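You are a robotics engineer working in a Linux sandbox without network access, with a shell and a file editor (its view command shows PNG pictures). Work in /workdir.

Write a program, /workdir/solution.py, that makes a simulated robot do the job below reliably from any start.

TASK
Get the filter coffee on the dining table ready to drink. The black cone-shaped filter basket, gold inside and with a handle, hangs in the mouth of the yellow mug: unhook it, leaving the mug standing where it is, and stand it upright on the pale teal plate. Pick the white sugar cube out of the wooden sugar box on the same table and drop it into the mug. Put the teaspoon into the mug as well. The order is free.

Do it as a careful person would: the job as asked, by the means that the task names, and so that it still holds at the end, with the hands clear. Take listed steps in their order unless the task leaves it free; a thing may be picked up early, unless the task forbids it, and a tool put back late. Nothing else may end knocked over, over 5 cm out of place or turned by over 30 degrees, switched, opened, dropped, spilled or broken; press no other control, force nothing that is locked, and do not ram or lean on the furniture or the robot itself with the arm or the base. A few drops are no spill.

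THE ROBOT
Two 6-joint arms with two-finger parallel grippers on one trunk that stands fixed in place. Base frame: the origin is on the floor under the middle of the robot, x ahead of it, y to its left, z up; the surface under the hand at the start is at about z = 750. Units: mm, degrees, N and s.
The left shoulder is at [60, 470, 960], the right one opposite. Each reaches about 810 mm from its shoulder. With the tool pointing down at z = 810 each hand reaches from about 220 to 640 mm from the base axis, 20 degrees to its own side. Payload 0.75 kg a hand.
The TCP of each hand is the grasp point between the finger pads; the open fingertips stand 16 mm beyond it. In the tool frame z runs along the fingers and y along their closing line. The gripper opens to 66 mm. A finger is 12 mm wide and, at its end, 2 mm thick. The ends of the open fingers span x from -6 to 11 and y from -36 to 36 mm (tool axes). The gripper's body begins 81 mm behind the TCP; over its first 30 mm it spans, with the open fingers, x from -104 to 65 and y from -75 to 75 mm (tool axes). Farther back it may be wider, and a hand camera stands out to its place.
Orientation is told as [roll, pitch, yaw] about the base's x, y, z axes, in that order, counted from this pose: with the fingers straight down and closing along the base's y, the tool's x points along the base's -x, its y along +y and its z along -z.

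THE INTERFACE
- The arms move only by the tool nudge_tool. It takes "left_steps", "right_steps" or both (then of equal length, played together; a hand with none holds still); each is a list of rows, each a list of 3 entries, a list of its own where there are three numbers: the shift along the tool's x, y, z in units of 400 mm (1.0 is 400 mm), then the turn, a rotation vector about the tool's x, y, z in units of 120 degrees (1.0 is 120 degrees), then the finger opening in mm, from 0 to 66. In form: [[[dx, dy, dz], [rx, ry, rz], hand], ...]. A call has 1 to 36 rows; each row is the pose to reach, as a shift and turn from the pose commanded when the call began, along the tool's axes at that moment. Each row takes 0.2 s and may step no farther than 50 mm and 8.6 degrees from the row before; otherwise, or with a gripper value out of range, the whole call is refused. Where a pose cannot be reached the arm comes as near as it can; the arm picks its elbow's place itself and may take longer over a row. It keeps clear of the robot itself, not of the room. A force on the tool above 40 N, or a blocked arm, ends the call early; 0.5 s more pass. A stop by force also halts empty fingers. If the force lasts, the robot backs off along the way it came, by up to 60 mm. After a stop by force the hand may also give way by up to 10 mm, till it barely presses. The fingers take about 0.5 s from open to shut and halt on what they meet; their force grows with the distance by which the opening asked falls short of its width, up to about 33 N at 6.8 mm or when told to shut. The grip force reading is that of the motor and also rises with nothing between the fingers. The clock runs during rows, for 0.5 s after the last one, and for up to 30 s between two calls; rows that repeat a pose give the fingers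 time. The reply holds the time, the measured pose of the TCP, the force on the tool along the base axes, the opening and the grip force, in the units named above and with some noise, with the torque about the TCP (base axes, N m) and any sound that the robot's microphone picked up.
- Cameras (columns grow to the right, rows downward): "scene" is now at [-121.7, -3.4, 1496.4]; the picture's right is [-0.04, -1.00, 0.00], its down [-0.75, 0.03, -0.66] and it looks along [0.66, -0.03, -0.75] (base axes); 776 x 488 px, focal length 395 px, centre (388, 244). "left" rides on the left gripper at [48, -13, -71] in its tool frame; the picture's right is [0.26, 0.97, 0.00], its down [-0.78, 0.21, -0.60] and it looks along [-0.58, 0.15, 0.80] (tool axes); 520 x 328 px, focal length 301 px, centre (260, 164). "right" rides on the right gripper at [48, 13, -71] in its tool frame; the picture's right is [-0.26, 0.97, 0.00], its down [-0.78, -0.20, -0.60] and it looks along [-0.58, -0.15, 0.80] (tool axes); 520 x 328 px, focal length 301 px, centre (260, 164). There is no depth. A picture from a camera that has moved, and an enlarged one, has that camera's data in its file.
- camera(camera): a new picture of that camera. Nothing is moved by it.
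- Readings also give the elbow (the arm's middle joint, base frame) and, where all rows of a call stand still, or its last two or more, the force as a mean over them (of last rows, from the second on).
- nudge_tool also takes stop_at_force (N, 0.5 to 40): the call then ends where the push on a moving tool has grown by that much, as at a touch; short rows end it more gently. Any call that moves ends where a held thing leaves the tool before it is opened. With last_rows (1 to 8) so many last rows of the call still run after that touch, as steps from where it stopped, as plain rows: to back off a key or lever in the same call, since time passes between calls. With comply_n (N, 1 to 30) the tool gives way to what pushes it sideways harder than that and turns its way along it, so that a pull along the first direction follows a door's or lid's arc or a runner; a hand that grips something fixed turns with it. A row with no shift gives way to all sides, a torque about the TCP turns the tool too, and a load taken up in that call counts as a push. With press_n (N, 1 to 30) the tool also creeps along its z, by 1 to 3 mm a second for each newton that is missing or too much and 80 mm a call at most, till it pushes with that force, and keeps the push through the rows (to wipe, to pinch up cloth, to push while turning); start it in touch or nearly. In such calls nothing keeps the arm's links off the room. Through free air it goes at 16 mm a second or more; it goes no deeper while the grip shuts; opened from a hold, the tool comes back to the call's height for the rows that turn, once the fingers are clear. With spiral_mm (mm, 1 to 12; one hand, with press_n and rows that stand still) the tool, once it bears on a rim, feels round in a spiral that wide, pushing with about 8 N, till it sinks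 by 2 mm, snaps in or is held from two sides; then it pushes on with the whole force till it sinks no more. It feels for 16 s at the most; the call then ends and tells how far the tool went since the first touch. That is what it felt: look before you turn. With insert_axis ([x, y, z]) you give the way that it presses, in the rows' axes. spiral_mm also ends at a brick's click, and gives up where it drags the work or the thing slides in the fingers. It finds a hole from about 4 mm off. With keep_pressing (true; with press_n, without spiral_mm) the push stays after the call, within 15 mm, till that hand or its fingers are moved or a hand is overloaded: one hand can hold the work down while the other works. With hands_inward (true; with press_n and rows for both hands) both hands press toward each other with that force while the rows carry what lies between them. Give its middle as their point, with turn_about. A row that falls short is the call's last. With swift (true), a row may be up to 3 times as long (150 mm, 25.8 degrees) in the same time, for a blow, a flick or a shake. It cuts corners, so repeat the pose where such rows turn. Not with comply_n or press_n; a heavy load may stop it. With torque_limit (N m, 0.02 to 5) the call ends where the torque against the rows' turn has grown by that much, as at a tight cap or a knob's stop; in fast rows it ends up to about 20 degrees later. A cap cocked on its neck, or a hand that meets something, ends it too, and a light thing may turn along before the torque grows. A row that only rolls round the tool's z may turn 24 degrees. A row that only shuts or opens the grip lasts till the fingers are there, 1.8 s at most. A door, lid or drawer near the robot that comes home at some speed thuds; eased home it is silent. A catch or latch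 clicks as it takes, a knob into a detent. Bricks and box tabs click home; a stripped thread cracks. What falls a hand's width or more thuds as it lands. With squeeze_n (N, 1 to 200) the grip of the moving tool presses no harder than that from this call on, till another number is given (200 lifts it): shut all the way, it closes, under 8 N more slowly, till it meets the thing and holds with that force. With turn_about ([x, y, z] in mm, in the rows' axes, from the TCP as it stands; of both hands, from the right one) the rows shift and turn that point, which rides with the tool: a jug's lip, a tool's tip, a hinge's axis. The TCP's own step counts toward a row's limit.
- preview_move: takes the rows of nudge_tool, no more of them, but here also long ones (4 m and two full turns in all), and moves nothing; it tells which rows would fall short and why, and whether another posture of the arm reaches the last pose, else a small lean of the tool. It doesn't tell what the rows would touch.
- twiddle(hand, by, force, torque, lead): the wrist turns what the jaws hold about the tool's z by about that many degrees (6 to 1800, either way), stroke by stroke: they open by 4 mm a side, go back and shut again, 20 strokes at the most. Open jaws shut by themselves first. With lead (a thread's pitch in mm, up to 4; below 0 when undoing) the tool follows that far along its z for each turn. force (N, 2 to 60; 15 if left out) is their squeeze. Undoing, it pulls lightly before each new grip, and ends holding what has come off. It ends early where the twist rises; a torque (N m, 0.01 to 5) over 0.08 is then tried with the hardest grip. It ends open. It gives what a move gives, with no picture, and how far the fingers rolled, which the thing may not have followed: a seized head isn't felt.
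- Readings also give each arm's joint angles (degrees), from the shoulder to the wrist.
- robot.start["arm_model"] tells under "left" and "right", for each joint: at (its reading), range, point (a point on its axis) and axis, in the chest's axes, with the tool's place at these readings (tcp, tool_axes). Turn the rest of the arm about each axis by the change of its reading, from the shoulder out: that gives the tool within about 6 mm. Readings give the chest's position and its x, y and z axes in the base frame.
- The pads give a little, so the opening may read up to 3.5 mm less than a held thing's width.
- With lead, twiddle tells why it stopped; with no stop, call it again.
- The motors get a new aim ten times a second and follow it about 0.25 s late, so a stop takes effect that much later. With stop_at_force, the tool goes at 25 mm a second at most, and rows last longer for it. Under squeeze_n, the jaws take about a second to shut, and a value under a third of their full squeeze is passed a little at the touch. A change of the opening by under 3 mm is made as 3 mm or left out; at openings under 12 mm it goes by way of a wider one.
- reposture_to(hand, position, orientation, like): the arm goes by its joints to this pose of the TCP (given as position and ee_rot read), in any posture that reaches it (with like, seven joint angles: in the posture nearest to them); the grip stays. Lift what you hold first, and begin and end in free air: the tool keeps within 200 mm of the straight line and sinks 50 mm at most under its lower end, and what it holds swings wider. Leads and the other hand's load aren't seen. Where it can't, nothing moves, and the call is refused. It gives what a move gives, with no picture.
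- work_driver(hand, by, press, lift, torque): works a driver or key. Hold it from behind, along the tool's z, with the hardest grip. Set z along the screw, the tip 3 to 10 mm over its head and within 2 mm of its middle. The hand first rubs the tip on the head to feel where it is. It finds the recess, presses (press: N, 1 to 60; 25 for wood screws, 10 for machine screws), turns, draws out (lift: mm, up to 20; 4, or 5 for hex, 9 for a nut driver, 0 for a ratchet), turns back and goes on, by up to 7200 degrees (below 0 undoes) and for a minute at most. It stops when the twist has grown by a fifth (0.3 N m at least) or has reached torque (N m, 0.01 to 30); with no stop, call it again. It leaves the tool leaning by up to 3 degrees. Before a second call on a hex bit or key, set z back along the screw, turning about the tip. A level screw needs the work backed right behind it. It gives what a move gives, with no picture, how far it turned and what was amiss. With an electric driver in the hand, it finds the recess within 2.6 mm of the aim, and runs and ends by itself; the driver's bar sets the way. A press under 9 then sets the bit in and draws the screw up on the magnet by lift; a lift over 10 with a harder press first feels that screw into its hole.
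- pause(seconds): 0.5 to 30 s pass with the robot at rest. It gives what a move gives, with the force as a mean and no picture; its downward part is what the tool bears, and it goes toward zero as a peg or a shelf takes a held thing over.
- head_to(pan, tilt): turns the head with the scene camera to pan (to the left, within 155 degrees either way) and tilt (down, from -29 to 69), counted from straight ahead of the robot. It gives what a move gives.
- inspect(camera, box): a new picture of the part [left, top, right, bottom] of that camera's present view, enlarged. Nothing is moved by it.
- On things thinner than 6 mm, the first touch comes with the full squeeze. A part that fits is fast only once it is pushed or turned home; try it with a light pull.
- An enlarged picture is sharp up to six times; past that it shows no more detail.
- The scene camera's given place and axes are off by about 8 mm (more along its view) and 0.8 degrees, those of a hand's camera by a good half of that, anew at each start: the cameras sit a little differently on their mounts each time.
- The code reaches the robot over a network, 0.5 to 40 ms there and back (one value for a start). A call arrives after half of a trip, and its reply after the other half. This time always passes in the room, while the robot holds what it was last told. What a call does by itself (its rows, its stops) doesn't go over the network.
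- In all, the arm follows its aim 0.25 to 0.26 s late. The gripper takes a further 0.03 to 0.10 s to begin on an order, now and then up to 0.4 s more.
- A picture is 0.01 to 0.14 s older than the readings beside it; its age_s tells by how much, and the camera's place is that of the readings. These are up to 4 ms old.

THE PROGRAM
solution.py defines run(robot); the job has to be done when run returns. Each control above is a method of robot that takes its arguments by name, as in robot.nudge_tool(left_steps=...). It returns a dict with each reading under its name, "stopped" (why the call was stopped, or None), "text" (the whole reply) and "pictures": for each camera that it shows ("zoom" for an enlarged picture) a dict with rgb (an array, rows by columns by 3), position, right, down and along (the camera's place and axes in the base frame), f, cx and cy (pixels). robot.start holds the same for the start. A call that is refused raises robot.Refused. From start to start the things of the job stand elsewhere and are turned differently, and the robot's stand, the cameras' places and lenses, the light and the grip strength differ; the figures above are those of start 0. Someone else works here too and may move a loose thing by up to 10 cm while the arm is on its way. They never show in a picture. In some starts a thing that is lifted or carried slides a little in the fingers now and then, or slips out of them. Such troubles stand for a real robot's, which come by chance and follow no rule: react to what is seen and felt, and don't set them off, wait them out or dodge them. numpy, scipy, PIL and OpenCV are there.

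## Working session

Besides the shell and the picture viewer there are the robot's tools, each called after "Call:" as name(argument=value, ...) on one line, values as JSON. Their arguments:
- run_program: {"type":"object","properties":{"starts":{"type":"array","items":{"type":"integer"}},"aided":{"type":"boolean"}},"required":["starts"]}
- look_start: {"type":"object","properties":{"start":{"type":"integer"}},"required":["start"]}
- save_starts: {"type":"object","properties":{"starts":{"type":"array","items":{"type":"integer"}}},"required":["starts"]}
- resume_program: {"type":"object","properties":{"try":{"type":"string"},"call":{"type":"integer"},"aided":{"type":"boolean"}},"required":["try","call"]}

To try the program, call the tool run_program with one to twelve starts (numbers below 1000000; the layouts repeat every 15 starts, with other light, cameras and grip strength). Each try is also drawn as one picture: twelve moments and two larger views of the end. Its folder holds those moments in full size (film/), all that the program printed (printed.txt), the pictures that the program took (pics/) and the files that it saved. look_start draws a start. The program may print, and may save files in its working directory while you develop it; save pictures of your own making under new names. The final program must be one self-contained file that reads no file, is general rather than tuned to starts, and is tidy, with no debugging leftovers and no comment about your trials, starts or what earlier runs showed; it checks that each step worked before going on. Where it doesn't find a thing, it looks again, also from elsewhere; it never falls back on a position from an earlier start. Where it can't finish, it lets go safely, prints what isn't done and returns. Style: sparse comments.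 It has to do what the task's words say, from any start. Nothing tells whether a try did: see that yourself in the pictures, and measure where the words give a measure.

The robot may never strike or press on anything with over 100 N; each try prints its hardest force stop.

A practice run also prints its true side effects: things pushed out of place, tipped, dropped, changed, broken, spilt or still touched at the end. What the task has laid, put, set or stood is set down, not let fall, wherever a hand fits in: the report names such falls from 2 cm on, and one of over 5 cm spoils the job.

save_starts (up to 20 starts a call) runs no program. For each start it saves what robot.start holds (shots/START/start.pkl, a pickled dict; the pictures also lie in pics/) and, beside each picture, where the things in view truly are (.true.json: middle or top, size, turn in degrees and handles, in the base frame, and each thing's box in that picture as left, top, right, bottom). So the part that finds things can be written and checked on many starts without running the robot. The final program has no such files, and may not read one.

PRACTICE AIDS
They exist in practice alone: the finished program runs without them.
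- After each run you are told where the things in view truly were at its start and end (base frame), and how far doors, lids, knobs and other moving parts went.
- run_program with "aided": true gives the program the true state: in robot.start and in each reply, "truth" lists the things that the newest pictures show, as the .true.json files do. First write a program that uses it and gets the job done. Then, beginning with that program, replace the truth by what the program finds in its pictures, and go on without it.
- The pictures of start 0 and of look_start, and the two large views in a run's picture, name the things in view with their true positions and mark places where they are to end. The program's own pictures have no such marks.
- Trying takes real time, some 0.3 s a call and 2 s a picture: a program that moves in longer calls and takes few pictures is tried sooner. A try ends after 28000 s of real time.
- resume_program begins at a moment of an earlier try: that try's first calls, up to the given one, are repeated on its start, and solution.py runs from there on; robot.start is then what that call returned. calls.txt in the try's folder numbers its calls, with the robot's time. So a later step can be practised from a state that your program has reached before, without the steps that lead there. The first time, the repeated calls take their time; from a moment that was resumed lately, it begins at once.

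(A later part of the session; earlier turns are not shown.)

```bash
cd /workdir; ls; ls w; wc -l w/p*.py; cat w/build.sh; cat w/p1_math.py
```

```text
pics
runs
shots
solution.py
start0
w
a.png
all.py
b.png
base.py
build.sh
cover.py
dev.py
e1.py
e2.py
errs.pkl
fake.py
fing.py
fing2.py
fing3.py
fitbox.py
lag.py
logs.py
m0.png
m1.png
m2.png
m3.png
mont.py
old
p1_math.py
p2_arm.py
p3_things.py
p4_see.py
p4_stub.py
p4_world.py
p5_job.py
replay.py
rows.pkl
shape.py
stat.py
t1.py
t10.py
t11.py
t1b.py
t2.py
t3.py
t4.py
t5.py
t6.py
t7.py
t8.py
t9.py
vis.py
  133 w/p1_math.py
  132 w/p2_arm.py
  152 w/p3_things.py
  173 w/p4_see.py
   38 w/p4_stub.py
  134 w/p4_world.py
  395 w/p5_job.py
 1157 total
cd /workdir; cat w/p1_math.py w/p2_arm.py w/p3_things.py w/p4_see.py w/p4_world.py w/p5_job.py > w/all.py
cat w/all.py w/dev.py $1 > solution.py; python -c "import ast;ast.parse(open('solution.py').read())"
"""Lifts the filter basket off the mug onto the plate, then puts sugar cube and teaspoon into the mug.

Lengths are in mm, angles in degrees, places in the base frame.
"""
import itertools

import cv2
import numpy as np
from scipy.spatial.transform import Rotation

AHEAD, LEFT, UP = np.eye(3)
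TABLE = 750.0
DOWNWARD = np.diag([-1.0, 1.0, -1.0])
TIP = np.array([5.0, 0.0, 16.0])  # middle of the fingertips, from the TCP


def norm(v):
    return np.linalg.norm(v, axis=-1)


def unit(v):
    return v / np.maximum(norm(v), 1e-9)[..., None]


def sin(angle):
    return np.sin(np.radians(angle))


def cos(angle):
    return np.cos(np.radians(angle))


def atan(y, x):
    return np.degrees(np.arctan2(y, x))


def acos(value):
    return np.degrees(np.arccos(np.clip(value, -1, 1)))


def wrap(angle, period=360):
    return (angle + period / 2) % period - period / 2


def heading(angle):
    return np.stack([cos(angle), sin(angle), np.zeros(np.shape(angle))], -1)


def bearing(v):
    return atan(v[..., 1], v[..., 0])


def turn(axis, angle=1.0):
    vector = np.asarray(angle, float)[..., None] * axis
    return Rotation.from_rotvec(vector.reshape(-1, 3), degrees=True).as_matrix().reshape(vector.shape + (3,))


def turn_vector(R):
    return Rotation.from_matrix(R).as_rotvec(degrees=True)


def leaning(yaw, tilt):
    """Tool axes with the fingers leaning from straight down toward the heading yaw."""
    return turn(UP, yaw) @ turn(-LEFT, tilt) @ DOWNWARD


def combinations(*choices):
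    return np.array(list(itertools.product(*choices)), float).T


def line(start, end, step, swing=7.0):
    """Places and axes along the straight way from one pose to another, without the first."""
    (p0, R0), (p1, R1) = start, end
    whole = turn_vector(R1 @ R0.T)
    count = int(max(1, np.ceil(norm(p1 - p0) / step), np.ceil(norm(whole) / swing)))
    share = np.arange(1, count + 1) / count
    return p0 + share[:, None] * (p1 - p0), turn(whole, share) @ R0


def best_of(cost, low, high, count=2500):
    """Random search for the values within bounds that cost least; gives them and their cost."""
    chance, low, high = np.random.default_rng(0), np.array(low, float), np.array(high, float)
    trials = chance.uniform(low, high, (count, len(low)))
    for spread in (0.12, 0.08, 0.04, 0.02, 0.01, 0.005):
        best = trials[np.argsort(cost(trials))[:25]]
        trials = np.r_[best, chance.normal(best.repeat(20, 0), spread * (high - low)).clip(low, high)]
    costs = cost(trials)
    return trials[costs.argmin()], costs.min()


class Belief:
    """Joint Gaussian estimate of the places of the things and the errors of arms and cameras."""

    def __init__(self):
        self.mean, self.cov, self.part = np.zeros(0), np.zeros((0, 0)), {}

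    def __getitem__(self, name):
        return self.mean[self.part[name]]

    def __setitem__(self, name, value):
        self.mean[self.part[name]] = value

    def add(self, name, spread):
        self.part[name] = len(self.mean) + np.arange(len(spread))
        self.mean, self.cov = np.pad(self.mean, (0, len(spread))), np.pad(self.cov, (0, len(spread)))
        self.loosen(name, spread)

    def loosen(self, name, spread):
        self.cov[self.part[name], self.part[name]] += np.square(spread)

    def restart(self, name, value, spread):
        self[name], self.cov[self.part[name]], self.cov[:, self.part[name]] = value, 0, 0
        self.loosen(name, spread)

    def state(self):
        return self.mean.copy(), self.cov.copy()

    def linearise(self, measure, names):
        value = measure()
        slopes = np.zeros((len(value), len(self.mean)))
        for i in np.concatenate([self.part[name] for name in names]):
            self.mean[i] += 0.01
            slopes[:, i] = (measure() - value) / 0.01
            self.mean[i] -= 0.01
        return value, slopes

    def update(self, prior, misfits, names):
        """One step of an iterated Kalman update, for misfits in units of their noise."""
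        (mean, cov), (value, slopes) = prior, self.linearise(misfits, names)
        self.cov = np.linalg.solve(np.eye(len(mean)) + cov @ slopes.T @ slopes, cov)
        self.mean = mean + self.cov @ slopes.T @ (slopes @ (self.mean - mean) - value)
```

```bash
cd /workdir; cat w/p2_arm.py; cat w/p3_things.py
```

```text
class Arm:
    """Moves the middle of the fingertips to true poses, allowing for wrong readings and joint friction."""

    UPPER, FORE = 305.9, 300.0
    FROM_WRIST = TIP + [0, 0, 200]
    PLAY = np.array([0.14, 0, 0.4, 0.1, 0.15, 0.1])
    FLANGE = np.array([[0.0, 0, 1], [0, 1, 0], [-1, 0, 0]])

    def __init__(self, robot, side, belief):
        self.robot, self.side, self.belief = robot, side, belief
        self.sign = 1 if side == "left" else -1
        self.shoulder = np.array([60.0, 470.0 * self.sign, 960.0])
        belief.add(side, [4, 4, 4, 3.5, 3.5, 3.5])  # shift of the tips, offsets of the wrist's joints
        self.note(robot.start)
        self.aim, self.opening, self.sense = self.read, min(66.0, self.gap), np.zeros(6)

    def note(self, reply):
        R = Rotation.from_euler("xyz", reply[self.side + "_ee_rot"], degrees=True).as_matrix() @ DOWNWARD
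        self.read = reply[self.side + "_position"] + R @ TIP, R
        self.angles = self.joints(*self.read)
        self.gap = reply[self.side + "_finger_gap"]

    def joints(self, tip, R):
        wrist = tip - R @ self.FROM_WRIST - self.shoulder
        stretch, swing = norm(wrist), bearing(wrist)
        lift = 90 - acos(wrist[..., 2] / stretch)
        lift += acos((self.UPPER**2 + stretch**2 - self.FORE**2) / (2 * self.UPPER * stretch))
        elbow = -acos((stretch**2 - self.UPPER**2 - self.FORE**2) / (2 * self.UPPER * self.FORE))
        hand = turn(LEFT, lift + elbow) @ turn(UP, -swing) @ R @ self.FLANGE.T
        return np.stack([swing, lift, elbow, atan(hand[..., 1, 0], -hand[..., 2, 0]), acos(hand[..., 0, 0]),
                         atan(hand[..., 0, 1], hand[..., 0, 2])], -1)

    def forward(self, angles):
        swing, lift, elbow, twist, bend, roll = np.moveaxis(angles, -1, 0)
        upper = turn(UP, swing) @ turn(-LEFT, lift)
        fore = upper @ turn(-LEFT, elbow)
        R = fore @ turn(AHEAD, twist) @ turn(LEFT, bend) @ turn(AHEAD, roll) @ self.FLANGE
        return self.shoulder + self.UPPER * upper[..., 0] + self.FORE * fore[..., 0] + R @ self.FROM_WRIST, R

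    def pose(self, angles=None, error=None):
        """True place of the fingertips and true tool axes at these readings of the joints."""
        angles = self.angles if angles is None else angles
        error = self.belief[self.side] if error is None else error
        return self.forward(angles)[0] + error[:3], self.forward(angles + np.r_[0, 0, 0, error[3:]])[1]

    def solve(self, tip, R):
        """Readings of the joints at a true pose."""
        read = R
        for _ in range(3):
            angles = self.joints(tip - self.belief[self.side][:3], read)
            read = R @ self.pose(angles)[1].swapaxes(-1, -2) @ read
        return self.joints(tip - self.belief[self.side][:3], read)

    @staticmethod
    def slack(angles):
        """How far the joints are inside their useful ranges; negative outside."""
        swing, lift, elbow, twist, bend, roll = np.moveaxis(angles, -1, 0)
        return np.min([150 - abs(swing), 125 - lift, -20 - elbow, 148 + elbow, 105 - abs(twist), bend - 12,
                       120 - bend, 168 - abs(roll)], 0)

    def command(self, poses, **options):
        """Runs through poses as they are given; tells whether the arm ran to the end."""
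        stations = [self.aim] + list(poses)
        fine = [pose for a, b in zip(stations, stations[1:]) for pose in zip(*line(a, b, 44, 8))]
        for first in range(0, len(fine), 36):
            part, (tip0, R0) = fine[first:first + 36], self.aim
            rows = [[((R0.T @ (tip - R @ TIP - tip0) + TIP) / 400).tolist(), (turn_vector(R0.T @ R) / 120).tolist(),
                     self.opening] for tip, R in part]
            reply = self.robot.nudge_tool(**{self.side + "_steps": rows}, **options)
            before, self.aim = self.read[0], part[-1]
            self.note(reply)
            self.belief.loosen(self.side, np.sqrt(norm(self.read[0] - before) / 100) * np.repeat([0.8, 0.15], 3))
            if reply["stopped"] or "out of reach" in reply["text"]:
                self.aim, self.sense = self.read, np.zeros(6)
                return False
        return True

    def follow(self, path):
        """Runs through rows of joint angles, leading each joint by the play that its friction leaves."""
        lead, rows = self.joints(*self.aim) - self.angles, []
        for before, angles in zip([self.angles, *path], path):
            sense = np.where(abs(angles - before) > 0.07, np.sign(angles - before), self.sense)
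            lead = lead + self.PLAY * (sense - self.sense) / 2
            lever = (self.UPPER * cos(angles[1]) + self.FORE * cos(angles[1] + angles[2])) / 560
            lifting = 0.3 + 1.6 * lever**2
            if norm(angles - self.angles) > 30:
                lead = np.r_[0, lifting if sense[1] > 0 else -0.1, np.zeros(4)] + self.PLAY * sense / 2
            elif sense[1] != self.sense[1]:
                lead[1] = lifting if sense[1] > 0 else -0.1
            self.sense = sense
            rows.append(angles + lead)
        return self.command(zip(*self.forward(np.array(rows + rows[-1:]))))

    def glide(self, *stations, step=20):
        """Goes through true poses in straight lines."""
        stations = (self.pose(),) + stations
        return self.follow(np.concatenate([self.solve(*line(a, b, step)) for a, b in zip(stations, stations[1:])]))

    def shift(self, by, step=12):
        tip, R = self.pose()
        return self.glide((tip + by, R), step=step)

    def steer(self, tip, R, within=1.5, step=15):
        """Goes to a pose in a straight line and corrects what is missing; fails if something holds the hand up."""
        for attempt in range(4):
            miss = tip - self.pose()[0]
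            if norm(miss) < within:
                break
            if attempt > 1 and miss[2] < -4 or not self.glide((tip, R), step=step):
                return False
        return True

    def touch_down(self, tip, R, depth, step=2.5):
        """Sinks toward a place in short steps, to that depth beyond it, until it bears on something; then eases off."""
        stalls = 0
        while stalls < 2 and (height := self.pose()[0][2]) > tip[2] - depth:
            if not self.glide((np.r_[tip[:2], height - step], R)):
                return False
            stalls = stalls + 1 if height - self.pose()[0][2] < 0.35 * step else 0
        return stalls == 2 and self.command([(self.aim[0] + UP * 1.6 * step, self.aim[1])])

    def grip(self, opening):
        self.opening = float(opening)
        if not self.command([self.aim] * 2):
            self.command([self.aim] * 2)
        return self.gap

    @property
    def holding(self):
        return self.opening == 0 and self.gap > 1.2


# Weights of log red, green and blue that give a step of about 1 into a thing across a clear edge.
ANY, LIGHT, DARK, YELLOW, TEAL, WOOD = range(6)
CONTRASTS = np.array([[3, 3, 3], [3, 3, 3], [-1, -1, -1], [2, 2, -4], [-16, 8, 8], [7, 0, -7]], np.float32)


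def ring(radius, height):
    return heading(np.arange(0, 360, 7.5)) * radius + UP * height


def rectangle(half, height):
    return np.array([[1, 1, 0], [-1, 1, 0], [-1, -1, 0], [1, -1, 0]]) * np.r_[half, 0] + UP * height


def silhouette(points, eye):
    toward = unit(eye - points.mean(0))
    right = unit(np.cross([0.01, 0.02, 1], toward))
    seen = (points - eye) @ np.c_[right, np.cross(toward, right), -toward]
    flat = seen[:, :2] / np.maximum(seen[:, 2:], 1)
    return points[cv2.convexHull(flat.astype(np.float32), returnPoints=False)[:, 0]]


def trace(corners, count, contrast):
    """Evenly spaced rows of point, direction and contrast, anticlockwise round a closed line."""
    steps = corners - np.roll(corners, 1, 0)
    ends = norm(steps).cumsum()
    marks = (np.arange(count) + 0.5) * ends[-1] / count
    i = np.searchsorted(ends, marks)
    return np.c_[corners[i] - unit(steps[i]) * (ends[i] - marks)[:, None], unit(steps[i]), np.full(count, contrast)]


def solid_distance(beside, above):
    return np.where((beside > 0) & (above > 0), np.hypot(beside, above), np.maximum(beside, above))


def cylinder_distance(points, radius, top):
    return solid_distance(norm(points[..., :2]) - radius, points[..., 2] - top)


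class Thing:
    """A thing of known shape. Its place in the belief is the middle of its foot, two leans and a heading."""

    SPREAD = 40, 40, 0.5, 0.3, 0.3, 20
    STEP, ROUGH, PROOF = 3, 0.8, 0.5  # pitch of the search, error of the outline, share of it that must show
    SYMMETRY, YAW_STEP = 1, 1

    def __init__(self, belief):
        self.name, self.belief, self.known = type(self).__name__.lower(), belief, False
        belief.add(self.name, self.SPREAD)

    def frame(self, place=None):
        place = self.belief[self.name] if place is None else place
        return place[:3], turn(np.r_[place[3:5], 0]) @ turn(UP, place[5])

    @property
    def origin(self):
        return self.belief[self.name][:3]

    def rests(self, spot):
        return [spot]

    def placed(self, points):
        origin, R = self.frame()
        return origin + points @ R.T

    def distance(self, points):
        origin, R = self.frame()
        return self.own_distance((points - origin) @ R)

    def outline(self, eye, place=None, every=1):
        """Points on the edges that show from there and their directions, in its own frame, and their contrasts."""
        origin, R = self.frame(place)
        rows = np.concatenate(self.edges((eye - origin) @ R))[every // 2::every]
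        return rows[:, :3], rows[:, 3:6], rows[:, 6].astype(int)


class Basket(Thing):
    HEIGHT, RIM, SLOPE = 80.5, 58.2, 12
    BODY = np.r_[ring(59.5, HEIGHT), ring(42.2, 0)]
    SPREAD = 40, 40, 3, 4, 4, 0

    def rests(self, spot):
        return [[*spot[:2], TABLE + height] for height in (Mug.HEIGHT, Plate.WELL)]

    def edges(self, eye):
        return trace(silhouette(self.BODY, eye), 84, DARK), trace(ring(56.8, self.HEIGHT), 108, YELLOW)

    def own_distance(self, points):
        return cylinder_distance(points, 92, self.HEIGHT)


class Mug(Thing):
    HEIGHT, RADIUS = 92, 37.5
    BODY = np.r_[ring(RADIUS, HEIGHT - 1), ring(RADIUS, 3)]
    PROOF = 0.42

    def edges(self, eye):
        return trace(silhouette(self.BODY, eye), 108, YELLOW), trace(ring(36, self.HEIGHT), 48, ANY)

    def own_distance(self, points):
        return np.minimum(cylinder_distance(points, self.RADIUS, self.HEIGHT), cylinder_distance(points, 74, 78))


class Plate(Thing):
    HEIGHT, WELL, RADIUS = 14.6, 6, 95
    BODY = ring(RADIUS, HEIGHT)

    def edges(self, eye):
        return [trace(self.BODY, 144, TEAL)]

    def own_distance(self, points):
        return cylinder_distance(points, self.RADIUS, self.HEIGHT)


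class Box(Thing):
    HEIGHT, FLOOR = 54, 6
    OUTER, INNER = np.array([84.5, 54.1]), np.array([80, 48.6])
    BODY, MOUTH = np.r_[rectangle(OUTER, HEIGHT), rectangle(OUTER, 0)], rectangle(INNER, HEIGHT)
    STEP, SYMMETRY, YAW_STEP = 4, 180, 5

    def edges(self, eye):
        mouth = trace(self.MOUTH, 72, ANY)
        overhanging = np.cross(mouth[:, 3:6], eye - mouth[:, :3])[:, 2] < 0
        return trace(silhouette(self.BODY, eye), 108, WOOD), mouth[overhanging]

    def own_distance(self, points):
        return solid_distance(abs((abs(points[..., :2]) - self.INNER).max(-1) - 8) - 8, points[..., 2] - self.HEIGHT)


class Cube(Thing):
    HEIGHT, HALF = 12, 8
    BODY = np.r_[rectangle([HALF, HALF], HEIGHT), rectangle([HALF, HALF], 0)]
    STEP, ROUGH, PROOF, SYMMETRY, YAW_STEP = 1.5, 0.4, 0.6, 90, 10

    def edges(self, eye):
        return trace(silhouette(self.BODY, eye), 48, ANY), trace(rectangle([7.6, 7.6], self.HEIGHT - 0.4), 48, LIGHT)

    def own_distance(self, points):
        return solid_distance((abs(points[..., :2]) - self.HALF).max(-1), points[..., 2] - self.HEIGHT)


class Spoon(Thing):
    HEIGHT, LENGTH = 7, 131
    BOWL = ring([20.2, 13, 0], 6.6) + [45.2, 0, 0]
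    HANDLE = np.array([[25, -2.8], [25, 2.8], [-56, 5.7], [-65.5, 4.5], [-65.5, -4.5], [-56, -5.7]])
    HANDLE = np.c_[HANDLE, np.full(6, 2.3)]
    BODY = np.r_[BOWL, HANDLE]
    STEP, ROUGH, PROOF, SYMMETRY, YAW_STEP = 2, 0.5, 0.7, 360, 4

    def edges(self, eye):
        return trace(self.BOWL, 54, ANY), trace(self.HANDLE, 96, ANY)
```

```bash
cd /workdir; cat w/p4_see.py; cat w/p4_world.py
```

```text
def sample(image, pixels):
    return cv2.remap(image, pixels.astype(np.float32), None, cv2.INTER_LINEAR)


def slopes_of(image, blur):
    """Change across and down, scaled to the height of a sharp step."""
    smooth = cv2.GaussianBlur(image, (0, 0), blur)
    return [cv2.Sobel(smooth, -1, *way, scale=np.hypot(blur, 0.9) / 3.2) for way in ((1, 0), (0, 1))]


class View:
    """A picture, with the camera's true pose as a function of the belief."""

    def __init__(self, picture, camera, name):
        self.camera, self.name = camera, name
        self.logs = np.log(picture["rgb"].astype(np.float32) + 25)
        self.size = np.array(self.logs.shape[1::-1])
        self.focal, self.centre = picture["f"], np.array([picture["cx"], picture["cy"]]) - 0.5
        self.open = np.ones(self.size[::-1], np.uint8)

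    def project(self, points, camera=None):
        eye, axes = camera or self.camera()
        seen = (points - eye) @ axes
        return self.centre + self.focal * seen[..., :2] / np.maximum(seen[..., 2:], 1)

    def scale(self, points):
        eye, axes = self.camera()
        return self.focal / np.maximum((points - eye) @ axes[:, 2], 30)

    def normals(self, points, directions):
        """Pixels of points on an outline, and the way into it."""
        pixels, farther = self.project(np.array([points, points + 0.1 * directions]))
        return pixels, unit(farther - pixels) @ [[0, -1], [1, 0]]

    def paint(self, mask, corners, value):
        eye, axes = self.camera()
        if ((corners - eye) @ axes[:, 2]).min() > 2:
            cv2.fillConvexPoly(mask, cv2.convexHull(self.project(corners).round().astype(np.int32)), value)

    def box_round(self, points, margin):
        pixels, margins = self.project(points), margin * self.scale(points)[:, None]
        low = np.clip((pixels - margins).min(0), 0, self.size - 40)
        return np.r_[low, np.clip((pixels + margins).max(0), low + 40, self.size)].astype(int).tolist()

    def off_table(self, spot):
        """Marks the large dark parts of the picture, with a border."""
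        red, width = self.logs[..., 0], int(12 * self.scale(spot)) + 1
        dark = (red < np.percentile(red, 75) - 0.6) & self.open
        dark = cv2.erode(dark, np.ones((width, width)))
        return cv2.dilate(dark, np.ones((3 * width, 3 * width))) > 0

    def evidence(self, contrast, free, shrink, width):
        """For 16 ways into a thing: maps of how much each pixel speaks for or against such an edge near it."""
        image = cv2.resize(self.logs @ CONTRASTS[contrast], None, fx=shrink, fy=shrink, interpolation=cv2.INTER_AREA)
        free = cv2.resize(free, image.shape[::-1], interpolation=cv2.INTER_AREA)
        across, down = slopes_of(image, 0.7)
        steep, way = np.hypot(across, down), np.arctan2(down, across)
        floor = 1.5 * np.median(steep)
        strength = np.clip((steep - floor) / (steep + 0.3), 0, 1) * (free > 0.99)
        maps = []
        for angle in np.arange(16, dtype=np.float32) * np.pi / 8:
            agreement = np.cos(way - angle)
            agreement = agreement * (agreement if contrast == ANY else agreement.clip(0))
            maps.append(cv2.dilate(strength * np.square(agreement**2), np.ones((width, width))))
        return [(maps[k] - np.maximum(maps[k - 4], maps[k - 12]) / 2 - 0.2) * free for k in range(16)]

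    def search(self, thing, free, places, reach):
        """Slides the outline over a grid round each of the places; gives the best place and its score."""
        eye, axes = self.camera()
        pitch = thing.STEP * np.median(self.scale(places[:, :3] + UP * thing.HEIGHT))
        shrink = min(1, 4 / pitch)
        lens = np.r_[shrink * np.c_[self.focal * np.eye(2), self.centre + 0.5 - 0.5 / shrink], [UP]] @ axes.T
        marks = np.arange(-reach, reach + 0.1, thing.STEP)
        grid = np.stack(np.meshgrid(marks, marks, [0]), -1)[:, :, 0]
        maps, best = {}, (None, -np.inf)
        for place in places:
            origin, R = thing.frame(place)
            points, directions, contrasts = thing.outline(eye, place, every=3)
            points = origin + points @ R.T
            ways = (bearing(self.normals(points, directions @ R.T)[1]) / 22.5).round().astype(int) % 16
            scores = np.zeros(grid.shape[:2], np.float32)
            for point, way, contrast in zip(points + grid[0, 0] - eye, ways, contrasts):
                if contrast not in maps:
                    maps[contrast] = self.evidence(contrast, free, shrink, 5 if pitch > 3 else 3)
                warp = lens @ np.c_[AHEAD * thing.STEP, LEFT * thing.STEP, point]
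                scores += cv2.warpPerspective(maps[contrast][way], warp, scores.shape, flags=cv2.WARP_INVERSE_MAP)
            scores = scores / len(points) - thing.known * 0.001 * np.minimum(50, norm(origin + grid - thing.origin))
            if scores.max() > best[1]:
                best = place + np.r_[grid.reshape(-1, 3)[scores.argmax()], 0, 0, 0], scores.max()
        return best

    def match(self, thing, free, slopes, reach):
        """Finds the edge beside each point of the outline; gives their misfits and the shares seen and borne out."""
        own, directions, contrasts = thing.outline(self.camera()[0])
        pixels, normals = self.normals(thing.placed(own), directions @ thing.frame()[1].T)
        scale = self.scale(thing.placed(own))
        rough = np.hypot(thing.ROUGH * scale, 0.7)
        reach = np.maximum(reach * scale, 3 * rough)
        shares = np.linspace(-1, 1, 61)
        probes = pixels[:, None] + (shares * reach[:, None])[..., None] * normals[:, None]
        across, down = ((sample(slope, probes) * CONTRASTS[contrasts][:, None]).sum(-1) for slope in slopes)
        inward = across * normals[:, :1] + down * normals[:, 1:]
        inward = np.where(contrasts[:, None] == ANY, abs(inward), inward)
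        peaks = (inward >= np.roll(inward, 1, 1)) & (inward > np.roll(inward, -1, 1)) & (abs(shares) < 1)
        clear = sample(free, probes) > 0.99
        strength = (inward - abs(down * normals[:, :1] - across * normals[:, 1:])).clip(0) * peaks * clear
        chosen = (np.sqrt(strength) * np.exp(-shares**2)).argmax(1)
        rows = np.arange(len(own))
        edges, strength, miss = probes[rows, chosen], strength[rows, chosen], shares[chosen] * reach
        trust = strength.clip(0, 0.5) * 2 / (1 + (3 * miss / reach)**2)
        weights = np.sqrt(trust * 16 / len(own)) / rough

        def misfits():
            return ((self.project(thing.placed(own)) - edges) * normals).sum(1) * weights

        borne_out = (strength > 0.25) & (abs(miss) < 1.5 * rough)
        return misfits, clear[:, 30].mean(), borne_out.sum() / max(1, clear[:, 30].sum())


def pose_of(picture):
    axes = Rotation.from_matrix(np.c_[picture["right"], picture["down"], picture["along"]]).as_matrix()
    return np.array(picture["position"], float), axes


class HandCamera:
    """Knows where a camera sits on its hand, from how the fingers look in its pictures."""

    def __init__(self, arm):
        self.arm, self.whole = arm, arm.robot.start["pictures"][arm.side]
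        (eye, axes), (tip, R) = pose_of(self.whole), arm.read
        self.told, self.axes = (eye - tip) @ R, R.T @ axes
        self.seat, self.seat_cost = self.told, 0

    def pose(self):
        tip, R = self.arm.pose()
        return tip + R @ self.seat, R @ self.axes

    def finger_corners(self, side):
        """Corners of a fingertip and the ways of the edges that run back from them, from the tips' middle."""
        corners = np.array([[5, 2.45, 0], [5, 0, 0], [-4.5, 0, 0], [-1.24, 2.04, -17.34]]) + LEFT * self.arm.gap / 2
        ways = np.array([[0.21, 0.42, -1], [0.193, 0.108, -1], [-0.37, 0.1, -1]])
        return corners * [1, side, 1], ways * [1, side, 1]

    def seat_by_fingers(self, picture):
        view, lines = self.view(picture), []
        for side in (-1, 1):
            (outer, near, far, hole), (outer_way, near_way, far_way) = self.finger_corners(side)
            lines += [np.linspace(near, far, 10), np.linspace(outer, outer + 24 * outer_way, 16),
                      np.linspace(far, far + 26 * far_way, 16), np.linspace(hole, hole + 14 * far_way, 10),
                      np.linspace(hole, hole + 8 * near_way, 8)]
        points = np.concatenate([line[1:-1] for line in lines])
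        farther = np.concatenate([line[2:] for line in lines])
        camera = self.told, self.axes
        normals = unit(view.project(farther, camera) - view.project(points, camera)) @ [[0, -1], [1, 0]]
        slopes = slopes_of(view.logs.mean(-1), 2.5)
        ways = np.array([self.axes[:, 0], self.axes[:, 1], -unit(self.told)])

        def cost(shifts):
            pixels = view.project(points - (shifts @ ways)[:, None], camera)
            inward = abs(sum(sample(slope, pixels) * normal for slope, normal in zip(slopes, normals.T)))
            return -(inward / (inward + 0.3)).mean(-1)

        shift, least = best_of(cost, (-15, -15, -28), (15, 15, 28), 12000)
        if least < self.seat_cost:
            self.seat, self.seat_cost = self.told + shift @ ways, least

    def view(self, picture):
        view, (tip, R) = View(picture, self.pose, self.arm.side), self.arm.pose()
        for corners, ways in map(self.finger_corners, (-1, 1)):
            view.paint(view.open, tip + np.r_[corners, corners[:3] + ways * [[62], [80], [80]]] @ R.T, 0)
        return view


class World:
    """What is known of the things on the table, and the means of looking for them."""

    TILES = combinations((320, 520, 720), (-300, -100, 100, 300), (TABLE,)).T
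    TILE = 110

    def __init__(self, robot):
        self.robot, self.belief, self.scene = robot, Belief(), robot.start["pictures"]["scene"]
        self.belief.add("scene", [8, 8, 8, 0.7, 0.7, 0.7])
        self.arms = [Arm(robot, side, self.belief) for side in ("left", "right")]
        self.cameras = {arm: HandCamera(arm) for arm in self.arms}
        self.things = [kind(self.belief) for kind in (Basket, Mug, Box, Plate, Spoon, Cube)]
        self.basket, self.mug, self.box, self.plate, self.spoon, self.cube = self.things

    def clearance(self, points, ignore=()):
        room = [solid_distance(points[..., 0] - 180, points[..., 2] - 835)]
        room += [thing.distance(points) for thing in self.things[:4] if thing.known and thing not in ignore]
        return np.min(room, 0)

    def free(self, view, thing, spot):
        """Where in a picture the thing could show."""
        boxed = thing is self.cube and spot[2] > TABLE + Box.FLOOR / 2
        mask = np.full_like(view.open, not boxed)
        if boxed:
            view.paint(mask, self.box.placed(Box.MOUTH), 1)
        else:
            for other in self.things[:self.things.index(thing)]:
                if other.known:
                    view.paint(mask, other.placed(other.BODY * 1.03), 0)
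        return cv2.erode(mask & view.open, np.ones((7, 7)), borderValue=0).astype(np.float32)

    def search(self, view, thing, spots, reach):
        """Best match near the spots, however it is turned; without spots, near where it is and as it is turned."""
        now = self.belief[thing.name]
        places = [[*rest, 0, 0, now[5]] for spot in spots for rest in thing.rests(spot)] or [now]
        count = int(min(180 if len(spots) else 12, thing.SYMMETRY / 2) / thing.YAW_STEP)
        turns = np.outer(np.arange(-count, count + 1), [0, 0, 0, 0, 0, thing.YAW_STEP])
        places = (np.array(places)[:, None] + turns).reshape(-1, 6)
        free = self.free(view, thing, places[0])
        if thing in (self.spoon, self.cube) and places[0][2] < TABLE + Box.FLOOR / 2:
            free[view.off_table(places[:, :3].mean(0))] = 0
        return free, *view.search(thing, free, places, reach)

    def see(self, view, thing, spots=(), reach=60):
        """Searches a picture for a thing and, if it is there, corrects the belief by it."""
        belief, names, before = self.belief, (view.name, thing.name), self.belief.state()
        free, place, score = self.search(view, thing, spots, reach)
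        belief.restart(thing.name, place, thing.SPREAD)
        fresh, slopes = belief.state(), slopes_of(view.logs, 1.2)
        for steps in (2.5, 2, 1.5, 1, 0.6, 0):
            misfits, seen, borne_out = view.match(thing, free, slopes, steps * thing.STEP)
            belief.update(fresh, misfits, names)
        self.last = dict(score=score, seen=seen, borne=borne_out, surprise=0, place=belief[thing.name])  # DEV
        if seen < (0.4 if len(spots) else 0.18) or score < 0.02 + 0.25 * seen * thing.PROOF or borne_out < thing.PROOF:
            belief.mean, belief.cov = before
            return False
        if thing.known:
            moved, fit = belief.state(), norm(misfits())**2
            belief.mean, belief.cov = before
            belief.loosen(thing.name, np.array(thing.SPREAD) / 60)
            before, belief.mean = belief.state(), moved[0].copy()
            for _ in range(3):
                belief.update(before, misfits, names)
            change = belief.mean - before[0]
            surprise = change @ np.linalg.pinv(before[1], hermitian=True) @ change + norm(misfits())**2 - fit
            self.last["surprise"] = surprise  # DEV
            if surprise > 25:
                belief.mean, belief.cov = moved
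                belief.loosen(view.name, np.repeat([3, 0.5], 3) * (view.name != "scene"))
        thing.known = True
        return True

    def picture(self, camera, box=None):
        if box is None:
            return self.robot.camera(camera=camera)["pictures"][camera]
        return self.robot.inspect(camera=camera, box=box)["pictures"]["zoom"]

    def turn_head(self, pan, tilt):
        self.robot.head_to(pan=pan, tilt=tilt)
        self.scene = self.picture("scene")

    def scene_view(self, picture):
        eye, axes = pose_of(picture)
        return View(picture, lambda: (eye + self.belief["scene"][:3], turn(self.belief["scene"][3:]) @ axes), "scene")

    def zoom(self, points, margin):
        return self.scene_view(self.picture("scene", self.scene_view(self.scene).box_round(points, margin)))

    def check(self, thing, spot=None):
        """Looks with the scene camera near a spot, or near where the thing was."""
        spot = thing.origin if spot is None else spot
        reach = 80 if thing is self.cube else self.TILE
        view = self.zoom(np.array(thing.rests(spot)) + UP * thing.HEIGHT / 2, reach + (0 if thing is self.cube else 25))
        return self.see(view, thing, [spot], reach)

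    def find(self, thing):
        """Looks with the scene camera where the thing was, then all over the table."""
        if thing.known and self.check(thing):
            return True
        thing.known = False
        place = self.search(self.zoom(self.TILES, self.TILE), thing, self.TILES, self.TILE)[1]
        return self.check(thing, place[:3])

    def survey(self, arm):
        """Finds the errors of an arm and its camera from the open fingers and the large things in view."""
        camera, picture = self.cameras[arm], self.picture(arm.side)
        camera.seat_by_fingers(picture)
        view = camera.view(picture)
        return any([self.see(view, thing) for thing in self.things[:4] if thing.known and len(self.sight(arm, thing))])

    def sight(self, arm, thing):
        """The points of a thing's outline that a hand's camera should see; none if they are too few."""
        view = self.cameras[arm].view(self.cameras[arm].whole)
        points = thing.placed(thing.outline(view.camera()[0])[0])
        shown = sample(self.free(view, thing, thing.origin), view.project(points)[None])[0] > 0.5
        return points[shown & (shown.mean() > 0.25)]

    def hand_zoom(self, arm, points, margin):
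        camera = self.cameras[arm]
        return camera.view(self.picture(arm.side, camera.view(camera.whole).box_round(points, margin)))

    def confirm(self, arm, thing):
        """Follows a thing with a hand's camera; fails if it is not where it ought to show."""
        points = self.sight(arm, thing)
        return not len(points) or self.see(self.hand_zoom(arm, points, 22), thing)

    def mouth(self):
        """Brightness in and round the mouth of the mug, as the scene camera sees it."""
        middle = self.mug.origin + UP * Mug.HEIGHT
        view, marks = self.zoom(middle[None], 80), np.arange(-60, 60.0)
        logs = sample(view.logs[..., 0], view.project(middle + np.stack(np.meshgrid(marks, marks, [0]), -1)[:, :, 0]))
        return cv2.GaussianBlur(logs - np.median(logs), (0, 0), 1.5)
```

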